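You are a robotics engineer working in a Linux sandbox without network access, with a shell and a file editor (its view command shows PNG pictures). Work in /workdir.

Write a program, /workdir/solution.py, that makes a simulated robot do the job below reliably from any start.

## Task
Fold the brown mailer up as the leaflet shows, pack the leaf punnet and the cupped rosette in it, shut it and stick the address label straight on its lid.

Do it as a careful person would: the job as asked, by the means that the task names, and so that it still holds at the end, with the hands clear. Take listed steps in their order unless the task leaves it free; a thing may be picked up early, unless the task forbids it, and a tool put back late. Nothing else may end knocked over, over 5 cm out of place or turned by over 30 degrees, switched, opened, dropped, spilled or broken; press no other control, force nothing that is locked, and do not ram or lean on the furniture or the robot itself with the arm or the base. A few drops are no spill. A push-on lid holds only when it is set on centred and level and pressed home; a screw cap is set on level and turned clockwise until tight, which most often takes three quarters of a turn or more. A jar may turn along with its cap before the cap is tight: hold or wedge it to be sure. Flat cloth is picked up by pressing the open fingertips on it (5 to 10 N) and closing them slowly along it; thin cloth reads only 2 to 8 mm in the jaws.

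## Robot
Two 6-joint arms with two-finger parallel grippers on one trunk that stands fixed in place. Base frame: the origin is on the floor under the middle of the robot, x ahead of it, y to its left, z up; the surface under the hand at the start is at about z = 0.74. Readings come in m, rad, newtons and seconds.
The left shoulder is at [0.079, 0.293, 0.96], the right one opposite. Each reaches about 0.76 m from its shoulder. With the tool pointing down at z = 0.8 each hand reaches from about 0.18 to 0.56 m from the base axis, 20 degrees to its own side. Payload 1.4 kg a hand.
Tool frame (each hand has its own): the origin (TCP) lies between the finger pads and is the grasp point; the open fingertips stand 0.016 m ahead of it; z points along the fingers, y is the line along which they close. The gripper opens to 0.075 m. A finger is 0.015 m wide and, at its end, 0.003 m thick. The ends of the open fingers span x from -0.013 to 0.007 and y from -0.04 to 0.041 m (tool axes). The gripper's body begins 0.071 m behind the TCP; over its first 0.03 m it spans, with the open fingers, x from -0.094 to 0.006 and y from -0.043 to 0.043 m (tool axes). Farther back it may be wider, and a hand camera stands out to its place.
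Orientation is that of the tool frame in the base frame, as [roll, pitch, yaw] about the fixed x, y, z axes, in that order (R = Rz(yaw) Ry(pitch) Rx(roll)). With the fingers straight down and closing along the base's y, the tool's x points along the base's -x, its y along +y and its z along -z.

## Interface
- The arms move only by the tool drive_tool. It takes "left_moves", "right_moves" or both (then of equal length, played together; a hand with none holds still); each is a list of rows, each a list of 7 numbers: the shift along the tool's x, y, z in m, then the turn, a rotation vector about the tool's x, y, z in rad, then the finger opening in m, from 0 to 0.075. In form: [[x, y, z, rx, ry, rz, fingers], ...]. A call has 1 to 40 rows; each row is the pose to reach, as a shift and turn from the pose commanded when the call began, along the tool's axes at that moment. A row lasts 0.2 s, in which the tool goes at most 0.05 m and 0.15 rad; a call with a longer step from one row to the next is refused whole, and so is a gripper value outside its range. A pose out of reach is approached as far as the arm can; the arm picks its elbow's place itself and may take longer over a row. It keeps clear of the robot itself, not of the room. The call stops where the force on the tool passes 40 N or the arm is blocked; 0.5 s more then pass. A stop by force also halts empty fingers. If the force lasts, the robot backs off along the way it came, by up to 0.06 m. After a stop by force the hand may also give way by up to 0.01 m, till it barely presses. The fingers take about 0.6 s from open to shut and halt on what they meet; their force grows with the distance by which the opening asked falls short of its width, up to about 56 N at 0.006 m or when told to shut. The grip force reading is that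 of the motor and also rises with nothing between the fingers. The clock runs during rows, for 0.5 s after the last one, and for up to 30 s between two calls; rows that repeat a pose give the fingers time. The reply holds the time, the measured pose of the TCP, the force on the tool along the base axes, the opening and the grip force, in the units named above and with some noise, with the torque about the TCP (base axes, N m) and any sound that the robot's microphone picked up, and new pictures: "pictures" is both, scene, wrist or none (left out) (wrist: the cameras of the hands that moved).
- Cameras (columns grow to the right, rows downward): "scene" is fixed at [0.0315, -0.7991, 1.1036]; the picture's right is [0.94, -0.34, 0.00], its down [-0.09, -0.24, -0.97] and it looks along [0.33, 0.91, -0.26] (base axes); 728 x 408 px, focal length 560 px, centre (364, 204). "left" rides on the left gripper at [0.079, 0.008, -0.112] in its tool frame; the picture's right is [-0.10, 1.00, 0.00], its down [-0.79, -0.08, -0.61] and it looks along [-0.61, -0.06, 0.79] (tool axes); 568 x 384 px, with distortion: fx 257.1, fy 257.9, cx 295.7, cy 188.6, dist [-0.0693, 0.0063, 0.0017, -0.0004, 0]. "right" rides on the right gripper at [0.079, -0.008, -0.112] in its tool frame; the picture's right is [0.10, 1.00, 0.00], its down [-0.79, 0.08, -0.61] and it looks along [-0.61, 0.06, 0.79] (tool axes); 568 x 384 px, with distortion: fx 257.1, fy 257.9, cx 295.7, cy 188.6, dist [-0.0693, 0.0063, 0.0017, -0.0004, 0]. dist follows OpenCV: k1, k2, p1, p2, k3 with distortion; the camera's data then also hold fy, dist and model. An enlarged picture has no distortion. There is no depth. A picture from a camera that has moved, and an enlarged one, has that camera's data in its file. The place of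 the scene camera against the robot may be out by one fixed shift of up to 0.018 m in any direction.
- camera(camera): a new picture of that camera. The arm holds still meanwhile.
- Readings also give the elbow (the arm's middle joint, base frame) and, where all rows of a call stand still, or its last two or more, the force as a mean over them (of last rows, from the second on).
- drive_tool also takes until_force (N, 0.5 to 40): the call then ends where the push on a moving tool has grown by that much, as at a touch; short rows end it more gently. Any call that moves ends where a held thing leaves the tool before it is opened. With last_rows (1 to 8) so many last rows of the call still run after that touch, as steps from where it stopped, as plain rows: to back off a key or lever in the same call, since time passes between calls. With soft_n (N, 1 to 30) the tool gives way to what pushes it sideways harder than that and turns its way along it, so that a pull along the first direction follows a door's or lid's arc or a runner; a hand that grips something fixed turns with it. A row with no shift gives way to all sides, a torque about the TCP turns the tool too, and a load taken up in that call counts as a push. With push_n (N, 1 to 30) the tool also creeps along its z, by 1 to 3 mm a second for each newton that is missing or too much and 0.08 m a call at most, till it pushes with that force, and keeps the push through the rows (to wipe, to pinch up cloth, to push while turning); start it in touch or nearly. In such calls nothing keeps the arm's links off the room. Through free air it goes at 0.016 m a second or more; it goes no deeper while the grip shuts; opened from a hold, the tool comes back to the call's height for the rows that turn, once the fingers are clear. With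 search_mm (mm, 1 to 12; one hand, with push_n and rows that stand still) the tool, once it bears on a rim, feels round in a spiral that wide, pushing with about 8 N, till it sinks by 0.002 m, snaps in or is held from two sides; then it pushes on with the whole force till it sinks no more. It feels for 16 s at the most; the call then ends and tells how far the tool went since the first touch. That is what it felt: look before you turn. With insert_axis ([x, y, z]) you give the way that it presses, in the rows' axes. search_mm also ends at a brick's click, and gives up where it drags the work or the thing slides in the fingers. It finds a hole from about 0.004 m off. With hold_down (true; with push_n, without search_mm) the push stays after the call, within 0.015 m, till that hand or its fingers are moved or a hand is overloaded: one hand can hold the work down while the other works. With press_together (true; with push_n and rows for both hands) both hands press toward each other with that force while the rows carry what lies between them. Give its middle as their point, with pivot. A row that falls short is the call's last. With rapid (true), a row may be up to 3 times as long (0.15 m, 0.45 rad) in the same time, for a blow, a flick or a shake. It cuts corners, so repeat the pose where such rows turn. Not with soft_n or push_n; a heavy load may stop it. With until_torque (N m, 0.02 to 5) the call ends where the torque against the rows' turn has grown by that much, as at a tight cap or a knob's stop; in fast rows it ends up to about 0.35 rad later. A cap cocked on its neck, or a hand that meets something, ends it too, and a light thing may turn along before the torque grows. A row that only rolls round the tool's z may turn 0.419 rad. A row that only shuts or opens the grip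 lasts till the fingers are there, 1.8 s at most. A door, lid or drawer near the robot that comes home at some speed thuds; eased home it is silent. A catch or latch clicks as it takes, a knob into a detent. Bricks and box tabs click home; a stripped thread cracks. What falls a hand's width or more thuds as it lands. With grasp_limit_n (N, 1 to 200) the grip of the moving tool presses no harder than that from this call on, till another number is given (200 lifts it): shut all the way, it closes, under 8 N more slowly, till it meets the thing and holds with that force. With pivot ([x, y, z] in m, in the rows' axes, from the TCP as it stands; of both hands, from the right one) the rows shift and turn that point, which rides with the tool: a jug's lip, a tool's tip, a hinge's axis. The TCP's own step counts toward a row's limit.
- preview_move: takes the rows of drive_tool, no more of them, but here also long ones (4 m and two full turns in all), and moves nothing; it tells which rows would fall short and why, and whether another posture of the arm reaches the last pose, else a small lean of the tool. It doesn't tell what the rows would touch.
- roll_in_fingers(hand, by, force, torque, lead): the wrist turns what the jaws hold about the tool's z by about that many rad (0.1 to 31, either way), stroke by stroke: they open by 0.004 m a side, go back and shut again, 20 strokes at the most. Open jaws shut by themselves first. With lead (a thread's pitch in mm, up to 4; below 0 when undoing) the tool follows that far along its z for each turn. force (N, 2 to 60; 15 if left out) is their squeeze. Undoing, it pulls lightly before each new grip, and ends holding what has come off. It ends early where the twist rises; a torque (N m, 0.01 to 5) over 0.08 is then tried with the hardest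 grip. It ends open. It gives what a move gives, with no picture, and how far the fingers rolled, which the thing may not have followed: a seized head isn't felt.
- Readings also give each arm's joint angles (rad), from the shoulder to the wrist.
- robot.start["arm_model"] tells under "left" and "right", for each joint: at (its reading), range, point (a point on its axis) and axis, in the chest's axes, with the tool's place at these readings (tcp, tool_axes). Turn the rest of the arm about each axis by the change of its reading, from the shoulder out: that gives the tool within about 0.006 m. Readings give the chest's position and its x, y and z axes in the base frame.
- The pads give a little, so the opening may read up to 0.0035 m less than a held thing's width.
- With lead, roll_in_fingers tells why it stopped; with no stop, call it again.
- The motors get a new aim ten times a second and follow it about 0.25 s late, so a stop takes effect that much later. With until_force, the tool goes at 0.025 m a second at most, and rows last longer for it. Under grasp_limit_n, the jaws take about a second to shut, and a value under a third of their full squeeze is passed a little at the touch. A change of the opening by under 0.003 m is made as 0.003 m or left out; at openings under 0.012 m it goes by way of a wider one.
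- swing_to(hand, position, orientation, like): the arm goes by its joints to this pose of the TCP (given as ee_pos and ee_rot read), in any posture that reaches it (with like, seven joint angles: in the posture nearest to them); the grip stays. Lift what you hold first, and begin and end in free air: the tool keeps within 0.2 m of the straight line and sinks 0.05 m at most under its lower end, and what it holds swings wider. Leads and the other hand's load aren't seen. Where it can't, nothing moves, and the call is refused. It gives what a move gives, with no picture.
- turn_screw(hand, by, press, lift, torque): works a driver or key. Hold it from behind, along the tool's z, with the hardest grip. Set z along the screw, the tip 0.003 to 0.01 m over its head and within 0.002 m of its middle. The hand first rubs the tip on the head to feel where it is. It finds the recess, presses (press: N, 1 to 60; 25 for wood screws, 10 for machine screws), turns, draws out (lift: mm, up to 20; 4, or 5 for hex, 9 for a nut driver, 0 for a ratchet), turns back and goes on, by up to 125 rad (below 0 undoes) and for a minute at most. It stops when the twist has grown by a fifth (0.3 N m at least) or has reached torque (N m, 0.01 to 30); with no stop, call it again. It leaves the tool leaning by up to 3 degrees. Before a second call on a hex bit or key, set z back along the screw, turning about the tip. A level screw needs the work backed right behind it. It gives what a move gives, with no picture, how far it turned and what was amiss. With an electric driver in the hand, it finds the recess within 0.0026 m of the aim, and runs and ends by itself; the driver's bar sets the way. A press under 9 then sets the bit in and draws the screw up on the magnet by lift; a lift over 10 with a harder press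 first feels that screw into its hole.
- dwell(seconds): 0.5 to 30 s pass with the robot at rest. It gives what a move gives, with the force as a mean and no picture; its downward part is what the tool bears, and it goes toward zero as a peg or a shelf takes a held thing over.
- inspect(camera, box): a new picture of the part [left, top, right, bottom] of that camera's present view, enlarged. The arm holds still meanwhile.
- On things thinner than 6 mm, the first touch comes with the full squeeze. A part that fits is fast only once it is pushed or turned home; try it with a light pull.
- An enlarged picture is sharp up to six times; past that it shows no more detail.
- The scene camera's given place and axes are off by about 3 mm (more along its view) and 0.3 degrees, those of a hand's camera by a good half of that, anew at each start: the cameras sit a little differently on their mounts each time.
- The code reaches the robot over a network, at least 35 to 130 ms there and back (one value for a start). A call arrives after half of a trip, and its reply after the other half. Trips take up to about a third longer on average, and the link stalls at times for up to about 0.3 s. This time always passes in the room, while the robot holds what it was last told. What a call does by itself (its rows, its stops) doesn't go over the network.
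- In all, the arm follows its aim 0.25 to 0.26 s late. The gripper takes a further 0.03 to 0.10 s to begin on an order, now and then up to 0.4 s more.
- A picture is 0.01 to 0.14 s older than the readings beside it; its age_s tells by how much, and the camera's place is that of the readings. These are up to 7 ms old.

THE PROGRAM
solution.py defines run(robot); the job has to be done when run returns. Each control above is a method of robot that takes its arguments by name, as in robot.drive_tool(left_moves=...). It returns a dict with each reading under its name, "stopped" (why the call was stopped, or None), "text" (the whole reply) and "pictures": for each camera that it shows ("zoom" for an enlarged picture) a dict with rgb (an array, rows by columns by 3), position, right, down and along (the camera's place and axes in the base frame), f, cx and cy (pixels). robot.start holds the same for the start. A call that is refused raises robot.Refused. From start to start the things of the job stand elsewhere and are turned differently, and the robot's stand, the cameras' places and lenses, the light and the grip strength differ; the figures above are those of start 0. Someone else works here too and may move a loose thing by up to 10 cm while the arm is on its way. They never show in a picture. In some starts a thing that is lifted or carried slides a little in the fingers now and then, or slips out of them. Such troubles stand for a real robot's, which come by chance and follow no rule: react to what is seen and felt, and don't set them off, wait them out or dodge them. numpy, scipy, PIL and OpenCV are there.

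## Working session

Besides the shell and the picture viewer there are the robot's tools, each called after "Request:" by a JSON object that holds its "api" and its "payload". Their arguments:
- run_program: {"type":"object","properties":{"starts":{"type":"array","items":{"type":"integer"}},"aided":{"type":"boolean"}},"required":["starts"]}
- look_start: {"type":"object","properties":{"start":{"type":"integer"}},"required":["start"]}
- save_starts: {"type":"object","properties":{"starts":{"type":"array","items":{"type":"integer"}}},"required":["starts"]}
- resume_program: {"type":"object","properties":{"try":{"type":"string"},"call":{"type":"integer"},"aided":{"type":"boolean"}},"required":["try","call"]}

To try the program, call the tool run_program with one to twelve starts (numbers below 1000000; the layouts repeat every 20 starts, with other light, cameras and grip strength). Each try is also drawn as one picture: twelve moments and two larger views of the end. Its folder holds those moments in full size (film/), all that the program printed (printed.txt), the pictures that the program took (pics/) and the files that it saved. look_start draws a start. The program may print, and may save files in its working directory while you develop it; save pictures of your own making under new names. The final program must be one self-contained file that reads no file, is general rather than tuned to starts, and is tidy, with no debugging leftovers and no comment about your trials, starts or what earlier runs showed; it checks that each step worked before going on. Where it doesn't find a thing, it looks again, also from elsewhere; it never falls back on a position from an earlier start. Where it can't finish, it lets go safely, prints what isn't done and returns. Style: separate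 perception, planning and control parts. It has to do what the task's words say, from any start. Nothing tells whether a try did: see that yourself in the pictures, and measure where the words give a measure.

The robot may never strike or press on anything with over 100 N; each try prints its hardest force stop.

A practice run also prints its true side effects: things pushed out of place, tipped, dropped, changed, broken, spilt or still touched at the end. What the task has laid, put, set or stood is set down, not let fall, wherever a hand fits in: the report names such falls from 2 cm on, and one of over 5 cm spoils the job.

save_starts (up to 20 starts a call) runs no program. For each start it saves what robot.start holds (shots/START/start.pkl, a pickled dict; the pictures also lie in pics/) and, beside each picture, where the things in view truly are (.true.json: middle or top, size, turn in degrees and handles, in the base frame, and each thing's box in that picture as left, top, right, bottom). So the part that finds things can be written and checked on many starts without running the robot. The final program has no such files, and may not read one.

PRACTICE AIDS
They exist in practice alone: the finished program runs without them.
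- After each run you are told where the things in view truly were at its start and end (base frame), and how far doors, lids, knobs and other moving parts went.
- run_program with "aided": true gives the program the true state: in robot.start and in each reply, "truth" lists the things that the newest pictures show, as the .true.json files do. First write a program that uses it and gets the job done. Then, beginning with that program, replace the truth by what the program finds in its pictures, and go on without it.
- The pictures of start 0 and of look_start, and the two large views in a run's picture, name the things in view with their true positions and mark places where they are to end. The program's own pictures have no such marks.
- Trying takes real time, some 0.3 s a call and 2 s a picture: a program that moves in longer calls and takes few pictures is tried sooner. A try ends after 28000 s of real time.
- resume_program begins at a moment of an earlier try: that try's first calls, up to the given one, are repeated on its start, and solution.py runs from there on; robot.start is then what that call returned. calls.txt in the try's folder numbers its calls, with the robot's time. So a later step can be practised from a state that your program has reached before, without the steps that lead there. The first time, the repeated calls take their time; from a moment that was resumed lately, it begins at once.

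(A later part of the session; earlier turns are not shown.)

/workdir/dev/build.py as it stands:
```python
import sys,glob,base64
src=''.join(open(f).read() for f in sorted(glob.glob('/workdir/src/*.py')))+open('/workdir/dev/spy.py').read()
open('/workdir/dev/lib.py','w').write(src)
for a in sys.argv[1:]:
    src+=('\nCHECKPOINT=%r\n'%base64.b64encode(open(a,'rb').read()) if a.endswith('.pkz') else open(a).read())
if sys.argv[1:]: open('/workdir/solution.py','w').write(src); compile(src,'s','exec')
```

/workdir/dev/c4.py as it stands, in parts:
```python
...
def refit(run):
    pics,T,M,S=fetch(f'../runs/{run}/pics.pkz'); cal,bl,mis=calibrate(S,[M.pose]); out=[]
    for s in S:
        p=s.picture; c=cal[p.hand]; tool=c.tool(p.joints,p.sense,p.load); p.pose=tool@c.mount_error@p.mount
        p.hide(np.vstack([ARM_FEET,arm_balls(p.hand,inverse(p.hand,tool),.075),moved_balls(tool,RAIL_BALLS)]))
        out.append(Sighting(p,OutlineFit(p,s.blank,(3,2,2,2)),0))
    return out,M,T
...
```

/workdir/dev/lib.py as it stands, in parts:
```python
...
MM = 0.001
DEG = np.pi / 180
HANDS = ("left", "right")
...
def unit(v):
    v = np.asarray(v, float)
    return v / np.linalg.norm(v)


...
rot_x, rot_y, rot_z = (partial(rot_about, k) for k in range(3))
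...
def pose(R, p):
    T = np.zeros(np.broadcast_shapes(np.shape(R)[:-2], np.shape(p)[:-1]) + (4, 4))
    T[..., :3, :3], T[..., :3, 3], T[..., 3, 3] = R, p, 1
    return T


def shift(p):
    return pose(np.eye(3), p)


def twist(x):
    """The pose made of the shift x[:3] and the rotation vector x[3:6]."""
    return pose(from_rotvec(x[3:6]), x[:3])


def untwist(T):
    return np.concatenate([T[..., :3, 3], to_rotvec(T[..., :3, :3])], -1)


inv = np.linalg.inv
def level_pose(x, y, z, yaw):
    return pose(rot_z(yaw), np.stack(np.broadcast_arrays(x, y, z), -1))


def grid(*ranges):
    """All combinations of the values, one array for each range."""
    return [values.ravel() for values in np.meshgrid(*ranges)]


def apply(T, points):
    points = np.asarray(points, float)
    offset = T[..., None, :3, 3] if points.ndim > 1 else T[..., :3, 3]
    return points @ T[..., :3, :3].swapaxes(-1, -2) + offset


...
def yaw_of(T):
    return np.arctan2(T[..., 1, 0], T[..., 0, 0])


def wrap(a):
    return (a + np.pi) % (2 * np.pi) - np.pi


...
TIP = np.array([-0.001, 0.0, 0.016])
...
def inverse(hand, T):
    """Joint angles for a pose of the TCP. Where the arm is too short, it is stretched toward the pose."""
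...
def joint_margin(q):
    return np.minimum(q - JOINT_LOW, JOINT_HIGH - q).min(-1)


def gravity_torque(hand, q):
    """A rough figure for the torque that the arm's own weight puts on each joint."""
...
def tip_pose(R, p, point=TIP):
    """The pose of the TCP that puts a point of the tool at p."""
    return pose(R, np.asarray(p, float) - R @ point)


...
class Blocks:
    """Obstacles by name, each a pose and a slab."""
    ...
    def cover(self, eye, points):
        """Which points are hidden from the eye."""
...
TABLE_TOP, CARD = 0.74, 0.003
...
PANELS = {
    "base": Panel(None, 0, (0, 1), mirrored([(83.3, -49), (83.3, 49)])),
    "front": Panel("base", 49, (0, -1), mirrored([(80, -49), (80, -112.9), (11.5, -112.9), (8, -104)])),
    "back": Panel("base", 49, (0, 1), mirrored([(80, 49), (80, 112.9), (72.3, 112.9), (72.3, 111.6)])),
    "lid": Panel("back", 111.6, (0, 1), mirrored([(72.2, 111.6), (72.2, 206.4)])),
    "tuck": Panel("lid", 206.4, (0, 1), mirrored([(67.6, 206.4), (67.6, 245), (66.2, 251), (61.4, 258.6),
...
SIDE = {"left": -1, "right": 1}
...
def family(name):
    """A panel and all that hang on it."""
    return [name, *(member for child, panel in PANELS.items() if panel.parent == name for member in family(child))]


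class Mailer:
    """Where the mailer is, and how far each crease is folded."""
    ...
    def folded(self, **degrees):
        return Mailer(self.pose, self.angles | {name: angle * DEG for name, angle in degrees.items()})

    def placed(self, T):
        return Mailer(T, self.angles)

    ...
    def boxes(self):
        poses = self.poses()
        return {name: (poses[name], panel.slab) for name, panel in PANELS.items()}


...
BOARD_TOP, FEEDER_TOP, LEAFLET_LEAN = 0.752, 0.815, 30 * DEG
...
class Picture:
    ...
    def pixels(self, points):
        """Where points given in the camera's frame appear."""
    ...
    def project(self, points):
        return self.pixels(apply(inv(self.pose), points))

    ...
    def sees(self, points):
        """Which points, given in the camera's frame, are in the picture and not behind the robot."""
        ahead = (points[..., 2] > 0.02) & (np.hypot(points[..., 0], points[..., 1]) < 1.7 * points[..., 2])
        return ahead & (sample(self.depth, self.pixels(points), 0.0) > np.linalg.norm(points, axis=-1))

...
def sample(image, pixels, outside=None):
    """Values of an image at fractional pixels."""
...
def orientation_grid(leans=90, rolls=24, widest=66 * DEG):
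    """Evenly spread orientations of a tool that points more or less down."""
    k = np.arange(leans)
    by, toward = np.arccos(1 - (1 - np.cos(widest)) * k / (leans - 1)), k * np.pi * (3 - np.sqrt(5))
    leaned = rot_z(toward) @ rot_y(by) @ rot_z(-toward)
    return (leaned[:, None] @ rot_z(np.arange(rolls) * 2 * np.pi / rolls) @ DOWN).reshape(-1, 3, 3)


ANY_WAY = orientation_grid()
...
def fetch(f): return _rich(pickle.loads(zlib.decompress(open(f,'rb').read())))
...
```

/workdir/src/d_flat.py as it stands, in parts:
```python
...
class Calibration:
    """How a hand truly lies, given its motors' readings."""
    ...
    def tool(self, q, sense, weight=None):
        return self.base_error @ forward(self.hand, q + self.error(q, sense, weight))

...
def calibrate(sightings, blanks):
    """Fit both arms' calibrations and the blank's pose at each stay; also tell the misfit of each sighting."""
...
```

View /workdir/dev/a.png

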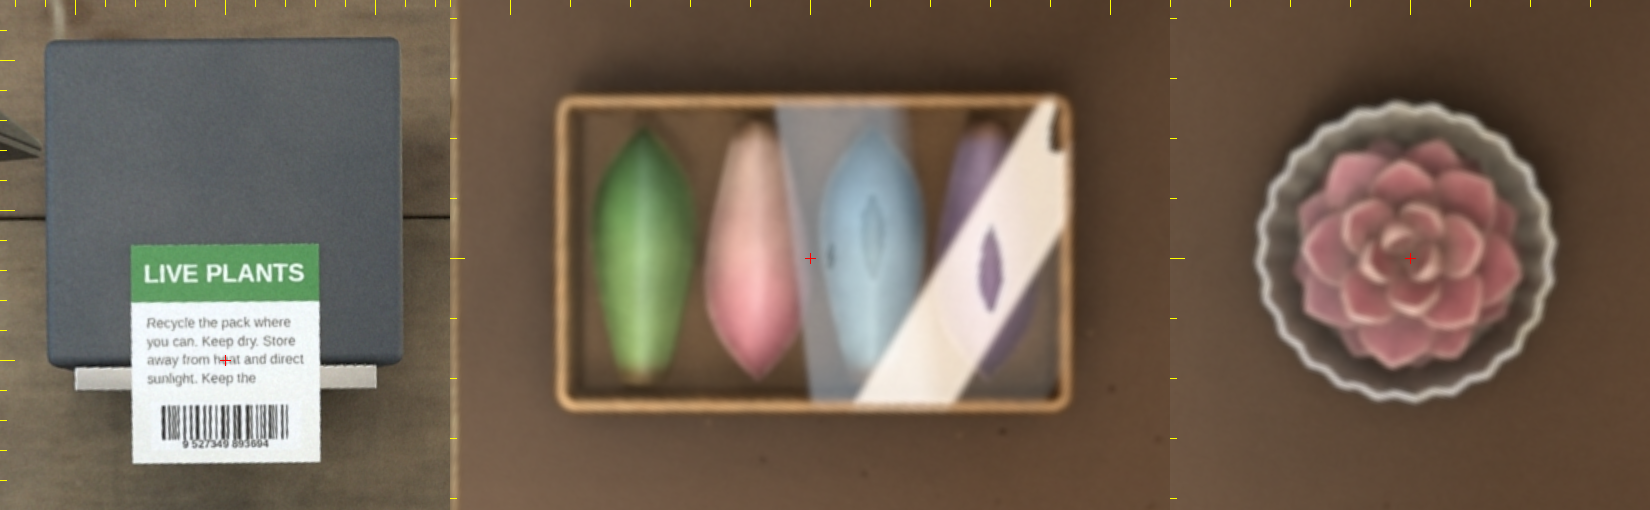

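```bash
cd /workdir; cat > src/d_things.py <<'E'


# ======================================================================
# Perception: the other things, by their patterns of colour
# ======================================================================

def tint(rgb, blur):
    """Brightness and two hues on a log scale, so that differences do not depend on the light."""
    mix = np.array([[0.2, 0.25, 0.15], [1.3, -1.3, 0], [0.4, 0.4, -0.8]], np.float32)
    return np.log(cv2.GaussianBlur(rgb.astype(np.float32), (0, 0), blur) + 12) @ mix.T


class Look:
    """How a thing looks: patches (u, v, width, length, colour) on a ground, in mm; one without a length is a disc.

    At each scale, coarse to fine, it is told by pairs of nearby points whose colours differ.
    """

    def __init__(self, ground, patches, scales, plane=np.eye(4)):
        self.scales, self.plane = np.array(scales) * MM, plane
        self.radius = max(np.hypot(abs(u) + width / 2, abs(v) + length / 2) for u, v, width, length, _ in patches) * MM
        cell = self.scales[-1] / 2
        steps = np.arange(-self.radius - 3 * self.scales[0], self.radius + 3 * self.scales[0], cell)
        us, vs = np.meshgrid(steps / MM, steps / MM)
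        canvas = np.full(us.shape + (3,), ground)
        for u, v, width, length, colour in patches:
            inside = np.maximum(np.abs(us - u) / width, np.abs(vs - v) / length) if length else np.hypot(us - u, vs - v) / width
            canvas[inside < 0.5] = colour
        self.pairs = [self._pairs(tint(canvas, 0.6 * scale / cell), steps[0], cell, scale) for scale in self.scales]

    def _pairs(self, painting, corner, cell, scale):
        u, v, turn = grid(*[np.arange(-self.radius, self.radius, scale / 2)] * 2, np.arange(8) * np.pi / 8)
        middles, halves = np.c_[u, v], scale * np.c_[np.cos(turn), np.sin(turn)]
        ends = np.stack([middles + halves, middles - halves])
        differences = np.subtract(*sample(painting, (ends - corner) / cell))
        strengths = np.linalg.norm(differences, axis=1)
        left, chosen = np.flatnonzero(strengths > 0.16), []
        while len(left):
            chosen.append(left[strengths[left].argmax()])
            left = left[np.linalg.norm(middles[left] - middles[chosen[-1]], axis=1) > 2.1 * scale]
        return apply(self.plane, np.pad(ends[:, chosen], ((0, 0), (0, 0), (0, 1)))), differences[chosen]

    def rate(self, pictures, poses, level):
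        """How well the pictures show the thing at each pose, up to 1."""
        ends, wanted = self.pairs[level]
        size = np.linalg.norm(wanted, axis=1)
        total, count = 0, 0.3 * len(size)
        for picture in pictures:
            local = (inv(picture.pose) @ poses).astype(np.float32)
            distance = np.median(np.linalg.norm(local[:, :3, 3], axis=1))
            image = tint(picture.rgb, max(0.5 * self.scales[level] * picture.focal[0] / distance, 0.5))
            points = [apply(local, end).astype(np.float32) for end in ends]
            found = sample(image, picture.pixels(points[0])) - sample(image, picture.pixels(points[1]))
            along = (found * wanted).sum(2) / size
            astray = np.sqrt(np.maximum((found ** 2).sum(2) - along ** 2, 0))
            seen = picture.sees((points[0] + points[1]) / 2)
            total += (np.tanh(1.5 * np.maximum(along - 0.7 * astray, -0.2 * size) / size) * seen).sum(1)
            count += seen.sum(1)
        return total / count

    def refine(self, pictures, poses):
        """The best pose near the given ones, and its rating."""
        last = len(self.scales) - 1
        for level, step in [*enumerate(self.scales / 2), (last, self.scales[-1] / 4), (last, self.scales[-1] / 10)]:
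            u, v, turn = grid(*[np.arange(-2, 3) * step] * 3)
            tried = poses[:, None] @ level_pose(u, v, 0, turn / self.radius)
            ratings = self.rate(pictures, tried.reshape(-1, 4, 4), level).reshape(len(poses), -1)
            best = np.argsort(-ratings.max(1))[:1 + len(poses) // 3]
            poses = tried[best, ratings[best].argmax(1)]
        return poses[0], ratings.max()

    def search(self, pictures, frame, reach, turn):
        """The best pose within (u, v) `reach` and the angle `turn` of a frame, and its rating."""
        step = 1.3 * self.scales[0]
        u, v, yaw = grid(*(np.linspace(-span, span, 2 * int(span / by) + 1) * (span >= by)
                           for span, by in ((reach[0], step), (reach[1], step), (turn, 1.5 * step / self.radius))))
        poses = frame @ level_pose(u, v, 0, yaw)
        ratings = np.concatenate([self.rate(pictures, part, 0) for part in np.array_split(poses, 1 + len(poses) // 20000)])
        return self.refine(pictures, poses[np.argsort(-ratings)[:24]])


WOOD, BOARD, KRAFT, WHITE = (118, 98, 75), (88, 64, 47), (190, 160, 118), (240, 242, 240)
LABEL_PATCHES = [(0, 0, 62, 72, WHITE), (0, 0, 50, 22, (208, 210, 208)), (0, -24, 42, 13, (150, 152, 152)),
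                 (0, 26.5, 62, 19, (91, 152, 94)), (0, 26.5, 52, 7, (150, 190, 150))]
LEAVES = [(u, 0, 14, 38, colour) for u, colour in ((-28, (120, 160, 90)), (-9, (220, 155, 145)), (10, (140, 165, 175)),
                                                   (28, (135, 105, 130)))]
LOOKS = {
    "leaflet": Look((125, 105, 85), [(0, 159, 430, 318, (205, 192, 168))], (24, 12, 6), pose(rot_x(np.pi / 2 - LEAFLET_LEAN), np.zeros(3))),
    "label": Look(WOOD, [(0, 50.5, 118, 109, (90, 94, 98)), *LABEL_PATCHES], (9, 4, 2, 1)),
    "loose label": Look(KRAFT, LABEL_PATCHES, (6, 3, 1.5, 1)),
    "board": Look(WOOD, [(0, 0, 130, 220, BOARD), (0, -50, 80, 48, (150, 135, 120)), (0, 50, 42, 0, (140, 100, 92))], (12, 6, 3)),
    "punnet": Look(BOARD, [(0, 0, 85, 52, (180, 135, 88)), (0, 0, 81, 48, (95, 72, 52)), *LEAVES], (7, 3.5, 1.6, 1),
                   shift(0.017 * Z)),
    "rosette": Look(BOARD, [(0, 0, 49, 0, (170, 165, 150)), (0, 0, 45.5, 0, (85, 76, 64)), (0, 0, 35, 0, (155, 95, 95))],
                    (6, 3, 1.5, 1), shift(0.019 * Z))}
E
cd dev; python3 build.py; cat > c8.py <<'E'
import time; t=time.time()
from lib import *
print(time.time()-t,{n:[len(p[1]) for p in l.pairs] for n,l in LOOKS.items()})
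pics,T=fetch('p0.pkz')
AREA={'leaflet':(level_pose(.68,0,.74,-np.pi/2),(.35,.2),50*DEG),'label':(level_pose(.4,-.33,.815,-np.pi/2),(.27,.2),np.pi),'board':(level_pose(.42,.3,.752,-np.pi/2),(.27,.22),np.pi),'punnet':(level_pose(.42,.3,.752,-np.pi/2),(.27,.22),np.pi),'rosette':(level_pose(.42,.3,.752,-np.pi/2),(.27,.22),0)}
TN={'label':'address label','board':'small brown potting board','punnet':'leaf punnet','rosette':'cupped rosette'}
if __name__=='__main__':
  for n,views in (('leaflet',['scene']),('leaflet',['left far','right far']),('label',['right over']),('label',['scene']),('label',['address label zoom']),('label',['left over']),('board',['left over']),('board',['scene']),('board',['left far']),('punnet',['left over']),('punnet',['leaf punnet zoom']),('punnet',['scene']),('rosette',['left over']),('rosette',['cupped rosette zoom']),('rosette',['scene'])):
    t=time.time(); P,r=LOOKS[n].search([pics[v] for v in views],*AREA[n]); x=T.get(TN.get(n))
    print(n,views,'%.2f'%r,(P[:2,3]-(x['centre'][:2] if x else 0))*1000,'%.1f'%(wrap(yaw_of(P)-(x['yaw']*DEG if x else 0))/DEG),'%.1fs'%(time.time()-t))
E
python3 c8.py
```

```text
2.635617733001709 {'leaflet': [24, 50, 98], 'label': [29, 86, 189, 375], 'loose label': [25, 68, 151, 221], 'board': [32, 70, 142], 'punnet': [19, 70, 225, 378], 'rosette': [16, 33, 99, 146]}
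leaflet ['scene'] 0.51 [619.74   7.66] -87.6 0.1s
leaflet ['left far', 'right far'] 0.51 [615.47  -4.86] -87.0 0.2s
label ['right over'] 0.43 [-3.26 -1.27] 0.6 0.7s
label ['scene'] 0.22 [-1.05 -0.78] 0.0 0.6s
label ['address label zoom'] 0.52 [-2.  -0.6] 0.5 0.7s
label ['left over'] 0.00 [-123.07  266.6 ] 172.1 0.7s
board ['left over'] 0.35 [-2.3   2.89] 0.0 0.5s
board ['scene'] 0.14 [165.74 -16.21] -69.7 0.4s
board ['left far'] 0.27 [-13.23  -2.59] -180.0 0.4s
punnet ['left over'] 0.12 [-2.9   0.38] -0.3 0.5s
punnet ['leaf punnet zoom'] 0.37 [-4.33  0.38] 0.1 0.5s
punnet ['scene'] -0.02 [ -8.49 -14.32] -10.8 0.4s
rosette ['left over'] 0.19 [-3.1   0.82] -99.4 0.1s
rosette ['cupped rosette zoom'] 0.51 [-5.69 -0.17] -117.2 0.1s
rosette ['scene'] 0.05 [-5.42 -4.26] -114.5 0.1s
```

```bash
cd /workdir/dev; cat > c9.py <<'E'
from c4 import *
S,M,T=refit('096_start0'); n=len(Calibration.PRIOR); cal,bl,mis=calibrate(S,[M.pose]); B=bl[0]
def info(h,items):
    def f(x):
        c=Calibration(h,cal[h].values+Calibration.SPREAD*x[:n]); b=level_pose(*(B[:2,3]+.1*x[n:n+2]),.7415,yaw_of(B)+.3*x[n+2])
        return np.concatenate([W@untwist(inv(c.tool(q,s)@c.mount_error@mo)@b@inv(inv(cal[h].tool(q,s)@cal[h].mount_error@mo)@B)) for q,s,mo,W in items])
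    J=np.array([f(1e-4*e)/1e-4 for e in np.eye(n+3)]).T; return np.linalg.inv(J.T@J+np.eye(n+3))
def tiperr(h,C,poses):
    q=inverse(h,poses); w=np.array([gravity_torque(h,x) for x in q])
    def f(x):
        c=Calibration(h,cal[h].values+Calibration.SPREAD*x[:n]); b=level_pose(*(B[:2,3]+.1*x[n:n+2]),.7415,yaw_of(B)+.3*x[n+2]); return apply(inv(b)@c.tool(q,0,w),TIP)
    J=np.array([(f(1e-4*e)-f(0*e))/1e-4 for e in np.eye(n+3)]); return np.sqrt(np.einsum('ipk,ij,jpk->pk',J,C,J))*1000
for h in HANDS:
    it=[(s.picture.joints,s.picture.sense,s.picture.mount,s.whiten) for s in S if s.picture.hand==h]
    P=tip_pose(ANY_WAY,[.39,-SIDE[h]*.06,.78]); q=inverse(h,P); P=P[(joint_margin(q)>.25)&(q[:,2]>1.3)][::10]
    e=tiperr(h,info(h,it),P); print(h,len(P),e.mean(0),e.max(0))
    P2=tip_pose(orientation_grid(30,12,60*DEG),[.36,-SIDE[h]*.03,.79]); q=inverse(h,P2); q=q[(joint_margin(q)>.25)&(q[:,2]>1.3)]; ch=[q[0]]
    for k in range(4): ch.append(q[np.linalg.norm((q[:,None]-ch)*[2,2,2,1.5,1.5,.7],axis=2).min(1).argmax()])
    e=tiperr(h,info(h,it+[(x,np.ones(6),it[1][2],it[1][3]) for x in ch]),P); print('  +low',e.mean(0),e.max(0))
E
python3 c9.py
```

```text
left 67 [0.41 0.59 0.79] [0.68 1.09 1.24]
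  +low [0.24 0.3  0.39] [0.39 0.42 0.45]
right 65 [0.5  0.35 0.79] [0.86 0.49 1.09]
  +low [0.32 0.22 0.43] [0.45 0.29 0.48]
```

```bash
cd /workdir; cat > src/d_track.py <<'E'


# ======================================================================
# Perception: the partly folded mailer, by the borders of its panels
# ======================================================================

def border_samples(step=0.007):
    """Points round both faces of every panel: the panel, the point, the border's direction, the crease it lies on."""
    names, rows = list(PANELS), []
    for k, (name, panel) in enumerate(PANELS.items()):
        hinged = [other for other in names[1:] if name in (other, PANELS[other].parent)]
        for a, b in zip(panel.outline, np.roll(panel.outline, -1, 0)):
            along, count = unit(b - a), int(np.linalg.norm(b - a) / step)
            inward = np.cross(Z, along) * np.sign(np.cross(Z, along) @ (panel.outline.mean(0) - a))
            for point in a + np.outer((np.arange(count) + 0.5) / max(count, 1), b - a):
                crease = next((names.index(other) for other in hinged if abs(along @ PANELS[other].axis) > 0.99
                               and abs((point - PANELS[other].crease) @ PANELS[other].outward) < 2 * MM), 0)
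                rows.append((k, point - Z * CARD / 2, along, crease))
                rows.append((k, point + Z * CARD / 2 + inward * 1.6 * MM * (crease > 0), along, crease))
    return map(np.array, zip(*rows))


BORDER_PANEL, BORDER_POINT, BORDER_WAY, BORDER_CREASE = border_samples()


def borders_of(names):
    return np.isin(np.array(list(PANELS))[BORDER_PANEL], list(names))


def borders(mailer):
    """The border points in the base frame, and for each a point 1 mm farther along the border."""
    poses = np.array(list(mailer.poses().values())[1:])[BORDER_PANEL]
    return np.array([(poses[:, :3, :3] @ p[..., None])[..., 0] + poses[:, :3, 3]
                     for p in (BORDER_POINT, BORDER_POINT + BORDER_WAY * MM)])


class EdgeMap:
    """The edges of a picture, each as a vector at twice its angle, whose length is near 1 where it is clear."""

    def __init__(self, picture, middle, things):
        self.picture, self.things, self.offset = picture, things, np.zeros(2)
        self.scale = picture.focal[0] / np.linalg.norm(picture.pose[:3, 3] - middle) * MM
        self.width = max(0.9, 0.4 * self.scale)
        image = tint(picture.rgb, self.width) * np.float32([1, 0.6, 0.6])
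        dx, dy = (cv2.Sobel(image, cv2.CV_32F, *order) * self.width / 8 for order in ((1, 0), (0, 1)))
        xx, yy, xy = (dx * dx).sum(2), (dy * dy).sum(2), (dx * dy).sum(2)
        strongest = cv2.dilate(xx + yy, np.ones((2 * round(1.6 * self.width) + 1,) * 2, np.uint8))
        self.fields = {0: np.dstack([xx - yy, 2 * xy]) / (strongest + 0.011 ** 2)[..., None]}
        for blur in (1, 2.5):
            gain = np.hypot(blur * self.scale, self.width) / self.width
            self.fields[blur] = np.tanh(cv2.GaussianBlur(self.fields[0], (0, 0), blur * self.scale) * gain)

    def visible(self, mailer, points, among):
        """The indices of those borders among the given ones that the picture shows."""
        eye, angles = self.picture.pose[:3, 3], np.array(list(mailer.angles.values()))
        sharp = (BORDER_CREASE == 0) | (np.abs(angles[BORDER_CREASE]) > 25 * DEG)
        which = np.flatnonzero(among & sharp & self.picture.sees(apply(inv(self.picture.pose), points[0])))
        rays = points[0, which] - eye
        rays /= np.linalg.norm(rays, axis=1, keepdims=True)
        end_on = np.abs((rays * (points[1] - points[0])[which]).sum(1)) > 0.93 * MM
        return which[~end_on & ~Blocks(mailer.boxes() | self.things).cover(eye, points[0, which] - 0.8 * MM * rays)]

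    def place(self, points):
        """The pixels of border points, and the directions across the borders."""
        at, ahead = self.picture.project(points) + self.offset
        across = (ahead - at)[..., ::-1] * [-1, 1]
        return at, across / (np.linalg.norm(across, axis=-1, keepdims=True) + 1e-9)

    def strength(self, at, across, blur):
        field = sample(self.fields[blur], at, 0.0)
        return field[..., 0] * (across[..., 0] ** 2 - across[..., 1] ** 2) + 2 * field[..., 1] * across.prod(-1)


class Tracker:
    """Fits the mailer to pictures, near an expected state; `spreads` tells how far (degrees) some creases may be out."""

    def __init__(self, pictures, expected, spreads, things):
        self.mailer = self.expected = expected
        self.loose = [name for name in PANELS if spreads.get(name, 0) > 3]
        self.spreads = {name: spreads.get(name, 1.0) * DEG for name in list(PANELS)[1:]}
        self.maps = [EdgeMap(picture, expected.pose[:3, 3], Blocks.nearby(things)) for picture in pictures]

    def fit(self, reach, turn):
        """Search within `reach` and the angle `turn` of the expected pose."""
        self._find_pose(reach, turn)
        for blur, widths in ((2.5, (3, 2, 1.5)), (1, (1.5, 1, 1, 0.7, 0.7))):
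            for name in self.loose:
                self._find_angle(name, blur)
            for width in widths:
                self._polish(width, reach, turn)
        return self.mailer

    def strengths(self, mailer, names, blur):
        points, among = borders(mailer), borders_of(names)
        return np.concatenate([edges.strength(*edges.place(points[:, edges.visible(mailer, points, among)]), blur)
                               for edges in self.maps])

    def support(self, names=PANELS):
        """How well the pictures bear out the borders of these panels, from 0 to 1."""
        found = self.strengths(self.mailer, names, 1)
        return found.sum() / (len(found) + 6)

    def _find_pose(self, reach, turn):
        u, v, yaw = grid(*(np.arange(-span, span + 1e-6, by) for span, by in ((reach, 0.004), (reach, 0.004), (turn, 2 * DEG))))
        poses = self.mailer.pose @ level_pose(u, v, 0, yaw)
        points = borders(self.mailer)
        sure = ~borders_of(member for name in self.loose for member in family(name))
        ratings = -((u ** 2 + v ** 2) / reach ** 2 + (yaw / turn) ** 2)
        for edges in self.maps:
            which = edges.visible(self.mailer, points, sure)
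            which = which[::1 + len(which) * len(poses) // 1500000]
            moved = np.array([apply(poses @ inv(self.mailer.pose), p) for p in points[:, which]], np.float32)
            ratings += edges.strength(*edges.place(moved), 2.5).sum(1)
        self.mailer = self.mailer.placed(poses[ratings.argmax()])

    def _find_angle(self, name, blur):
        later = [member for other in self.loose if other in family(name)[1:] for member in family(other)]
        names = [member for member in family(name) if blur < 2 or member not in later]
        lever = max((PANELS[member].outline - PANELS[name].crease).dot(PANELS[name].outward).max() for member in names)
        spread = self.spreads[name]
        offsets = np.arange(-2.6 * spread, 2.6 * spread, 1.5 * blur * MM / lever)
        tried = [self.mailer.folded(**{name: angle / DEG}) for angle in self.expected.angles[name] + offsets]
        ratings = [(self.strengths(mailer, names, blur) - 0.2).sum() for mailer in tried] - 0.8 * (offsets / spread) ** 2
        self.mailer = tried[np.argmax(ratings)]

    def _changed(self, x):
        angles = {name: self.mailer.angles[name] + by for name, by in zip(self.spreads, x[6:])}
        return Mailer(self.mailer.pose @ twist(x[:6]), angles)

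    def _polish(self, width, reach, turn):
        """One step that draws each border toward the edges within about `width` mm of it."""
        size, points = 6 + len(self.spreads), borders(self.mailer)
        nudged = np.array([borders(self._changed(1e-4 * e))[0] for e in np.eye(size)])
        level = level_pose(*self.expected.pose[:2, 3], TABLE_TOP + CARD / 2, yaw_of(self.expected.pose))
        astray = np.r_[untwist(inv(level) @ self.mailer.pose), [self.mailer.angles[n] - self.expected.angles[n] for n in self.spreads],
                       np.ravel([edges.offset for edges in self.maps])]
        spread = np.r_[reach, reach, 0.8 * MM, 0.8 * DEG, 0.8 * DEG, turn, list(self.spreads.values()),
                       np.repeat([0.8 * edges.scale for edges in self.maps], 2)]
        rows, targets = [np.diag(1 / spread)], [-astray / spread]
        for k, edges in enumerate(self.maps):
            which = edges.visible(self.mailer, points, True)
            at, across = edges.place(points[:, which])
            steps = np.linspace(-2.5, 2.5, 21) * width * edges.scale
            pull = np.maximum(edges.strength(at[:, None] + steps[:, None] * across[:, None], across[:, None], 0), 0) ** 2
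            pull *= np.exp(-0.5 * np.linspace(-2.5, 2.5, 21) ** 2) * (steps[1] - steps[0]) / edges.width
            weight = np.sqrt(pull.sum(1) / (pull.sum(1) + 0.3)) / (2.5 * width * edges.scale)
            slopes = np.zeros((len(which), len(spread)))
            slopes[:, :size] = ((edges.picture.project(nudged[:, which]) + edges.offset - at) * across).sum(2).T / 1e-4
            slopes[:, size + 2 * k:size + 2 * k + 2] = across
            rows.append(slopes * weight[:, None])
            targets.append(weight * (pull @ steps) / (pull.sum(1) + 1e-6))
        A = np.vstack(rows)
        covariance = inv(A.T @ A)
        step = covariance @ A.T @ np.concatenate(targets)
        self.doubt = dict(zip(["u", "v", "w", "pitch", "roll", "yaw", *self.spreads], np.sqrt(np.diag(covariance))))
        self.mailer = self._changed(step[:size])
        for edges, by in zip(self.maps, step[size:].reshape(-1, 2)):
            edges.offset = edges.offset + by
E
sed -i 's/Blocks.nearby(things)/things/' src/d_track.py; cd dev; cat e42.py e52.py e49.py e53.py | cut -c1-420
```

```text
def lidall(L,h):
    o=other(h)
    H=L.plan(o,take_lid(L.M,o,True),NONE,False); n=stops(H); L.run(part(H,n[0]-1,None),False); L.see('tilted')
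    K=lower_lid(L.M,h); S=L.plan(h,K[:3],None,False); L.run(S); release(L,o); L.park(o); L.see('released'); flat(L)
    K=lower_lid(L.M,h); S=L.plan(h,[here(L,h,K[2])]+K[3:]+bend_tuck(L.M,h)); L.run(S,False); L.see('bent'); flat(L)
    S=L.plan(h,[here(L,h,astride_tuck(L.M,h,87,34,24)),astride_tuck(L.M,h,87,10,3,over_tuck=8,rows=6),astride_tuck(L.M,h,65,15,over_lid=10,over_tuck=5),astride_tuck(L.M,h,50,15,over_lid=25,over_tuck=15)],None,False); L.run(S,False); L.see('free')
    S=L.plan(h,fold_tuck(L.M,h),NONE,False); L.go(h,S.rows[0][0],0); L.run(L.plan(o,back_box(L.M.folded(lid=36,tuck=110),o),S.swept(),False)); L.see('backed'); L.save('backed')
    tuckall(L,h)
def tuckall(L,h):
    o=other(h); S=L.plan(h,fold_tuck(L.M,h),NONE,False); L.run(S,False,True); L.see('folded'); L.save('folded')
    if L.M.angles['tuck']<1.15: return
    K=tuck_in(L.M,h); L.run(L.plan(h,K,None,False),True,True); L.see('in'); L.save('in'); flat(L)
    b=L.rig[o]; L.rig.play({o:L.rig.line(o,[shift(L.F([0,.02,0]))@b.goal],.05)},None,{o:[0,0,0]})
    L.run(L.plan(h,[here(L,h,tuck_in(L.M,h)[-1])]+shut_lid(L.M,h,18),NONE,False),False); L.see('up'); L.park(h); L.park(o); L.robot.dwell(seconds=20); L.see('end'); L.save('parked')
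    for n,t in L.robot.truth.items():
        if 'label' in n or 'top' in n and 'wall' not in n: print(t)
def run(robot):
    L=lab(robot); L.see('x'); L.pics='scene'; flat(L); t=L.robot.truth.get('leaf punnet'); print(t and apply(inv(L.M.pose),t['centre'])*1000); tuckall(L,'left')
def dabs(L,o,places):
    K=[]
    for u,v,f in places:
        k=dab(L.M,u,v,f); k[0].point[2]+=.012; k[-1].point[2]+=.012; k[1].rows=4; k[-1].stop=True; k[-1].rows=4; K+=k
    L.run(L.plan(o,K,None,False))
def run(robot):
    L=lab(robot); L.see('x'); L.pics='scene'; flat(L); h,o='left','right'
    S=L.plan(h,fold_tuck(L.M,h),NONE,False); L.run(S,False,True); L.see('folded'); L.save('folded')
    if L.M.angles['tuck']<1.0: return
    K=tuck_in(L.M,h); print([round(k.opening*1000) for k in K]); L.run(L.plan(h,K,None,False),True,True); L.see('in'); L.save('in'); flat(L)
    if L.M.angles['tuck']<1.5: return
    b=L.rig[o]; L.rig.play({o:L.rig.line(o,[shift(L.F([0,.02,0]))@b.goal],.05)},None,{o:[0,0,0]})
    L.run(L.plan(h,[here(L,h,tuck_in(L.M,h)[-1])]+shut_lid(L.M,h,12),NONE,False),False); L.see('up'); L.park(o); flat(L)
    dabs(L,h,((0,15,6),(0,36,6),(0,40,12))); L.park(h); L.robot.dwell(seconds=20); L.see('end'); L.save('parked')
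PHI,LAM=-25,42
def pick(L):
    h='right'; a=L.rig[h]; F=pose(rot_z(-106*DEG),[.419,-.427,.815]); G=F@lgrip(PHI,LAM,-1,0)
    L.go(h,G@shift([0,0,-.05]),.04); L.path(h,[G@shift([0,0,-.02])]); L.rig.settle(h); L.path(h,[G]); L.rig.settle(h); print(a.lag()*1000,L.robot.calls); zoom(L,'y0','scene',F[:3,3],60)
    L.rig.grip(h,0,6); print(a.width,lab_t(L)); zoom(L,'y1','scene',F[:3,3],60)
    L.path(h,[shift(F[:3,:3]@d)@G for d in ([0,.003,.015],[0,.012,.03],[0,.025,.05],[0,.025,.1])],.03); print(lab_t(L)); zoom(L,'y2','scene',a.tip(),60); L.save('peeled')
def run(robot):
    L=lab(robot); h,o='right','left'; a=L.rig[h]; L.pics='scene'; flat(L); pick(L)
    held=inv(tip_pose(rot_z(PHI*DEG)@rot_x(np.pi/2)@rot_z(np.pi)@DOWN,[0,-.023,0]))
    def z(n): print(n,lab_t(L)); zoom(L,n,'scene',apply(L.M.pose,[.02,0,.07]),45)
    S=L.plan(h,lay_label(L.M,held),NONE); n=stops(S)
    if S.cost>100: return
    L.run(part(S,0,n[0])); z('z0'); L.run(part(S,n[0],n[1]),False); z('z1'); L.run(part(S,n[1],None),False); z('z2')
    K=dab(L.M,0,20,6); D=L.plan(o,[Key(L.M,'base',(15,25,100))]+K[:4]); L.run(D); z('z3'); L.save('laid')
    T=a.goal; low=lambda g,d: shift(L.F(d))@T@shift([0,np.sign(T[2,1])*g/2,0])
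    L.rig.play({h:[low(.004*k,[0,0,0]) for k in(1,2,3,3,3)]},{h:[.004,.008,.012,.012,.012]}); z('z4')
    L.path(h,[low(.012,[0,-.012,0])],.015); z('z5'); L.path(h,[low(.012,[0,-.035,0.004])],.02); z('z6'); L.path(h,[low(.012,[0,-.035,0.05])]); L.park(h)
    L.unhold(o,15); z('z7'); L.save('free')
    L.run(L.plan(o,sum([dab(L.M,0,v,6) for v in(6,-6,-18,-30,30)],[])),False); L.unhold(o,60); z('z8'); L.save('dabbed'); L.park(o)
PHI,LAM=0,50
def run(robot):
    L=lab(robot); h,o='right','left'; a=L.rig[h]; L.pics='scene'; flat(L); pick(L)
    held=inv(tip_pose(rot_z(PHI*DEG)@rot_x(np.pi/2)@rot_z(np.pi)@DOWN,[0,-.023,0]))
    def z(n): print(n,lab_t(L)); zoom(L,n,'scene',apply(L.M.pose,[.02,0,.07]),45)
    S=L.plan(h,lay_label(L.M,held),NONE); n=stops(S)
    if S.cost>100: return
    L.run(part(S,0,n[0])); z('z0'); L.run(part(S,n[0],n[1]),False); z('z1'); L.run(part(S,n[1],None),False); z('z2')
    K=dab(L.M,0,22,6); D=L.plan(o,[Key(L.M,'base',(15,25,100))]+K[:4]); L.run(D); z('z3'); L.save('laid')
    T=a.goal; low=lambda g,d: shift(L.F(d))@T@shift([0,np.sign(T[2,1])*g/2,0])
    L.rig.play({h:[low(.004*k,[0,0,0]) for k in(1,2,3,3,3)]},{h:[.004,.008,.012,.012,.012]}); z('z4')
    L.path(h,[low(.012,[0,-.035,0.004])],.02); z('z5'); L.path(h,[low(.012,[0.03,-.04,0.02]),low(.012,[0.12,-.04,0.06])]); L.park(h)
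    K=[here(L,o,K[3])]+K[4:]+sum([dab(L.M,0,v,6) for v in(8,-6,-18,-30,31)],[]); L.run(L.plan(o,K),False); L.unhold(o,60); z('z6'); L.save('dabbed'); L.park(o); L.see('end')
    zoom(L,'z7','scene',apply(L.M.pose,[.025,0,.064]),25)
```

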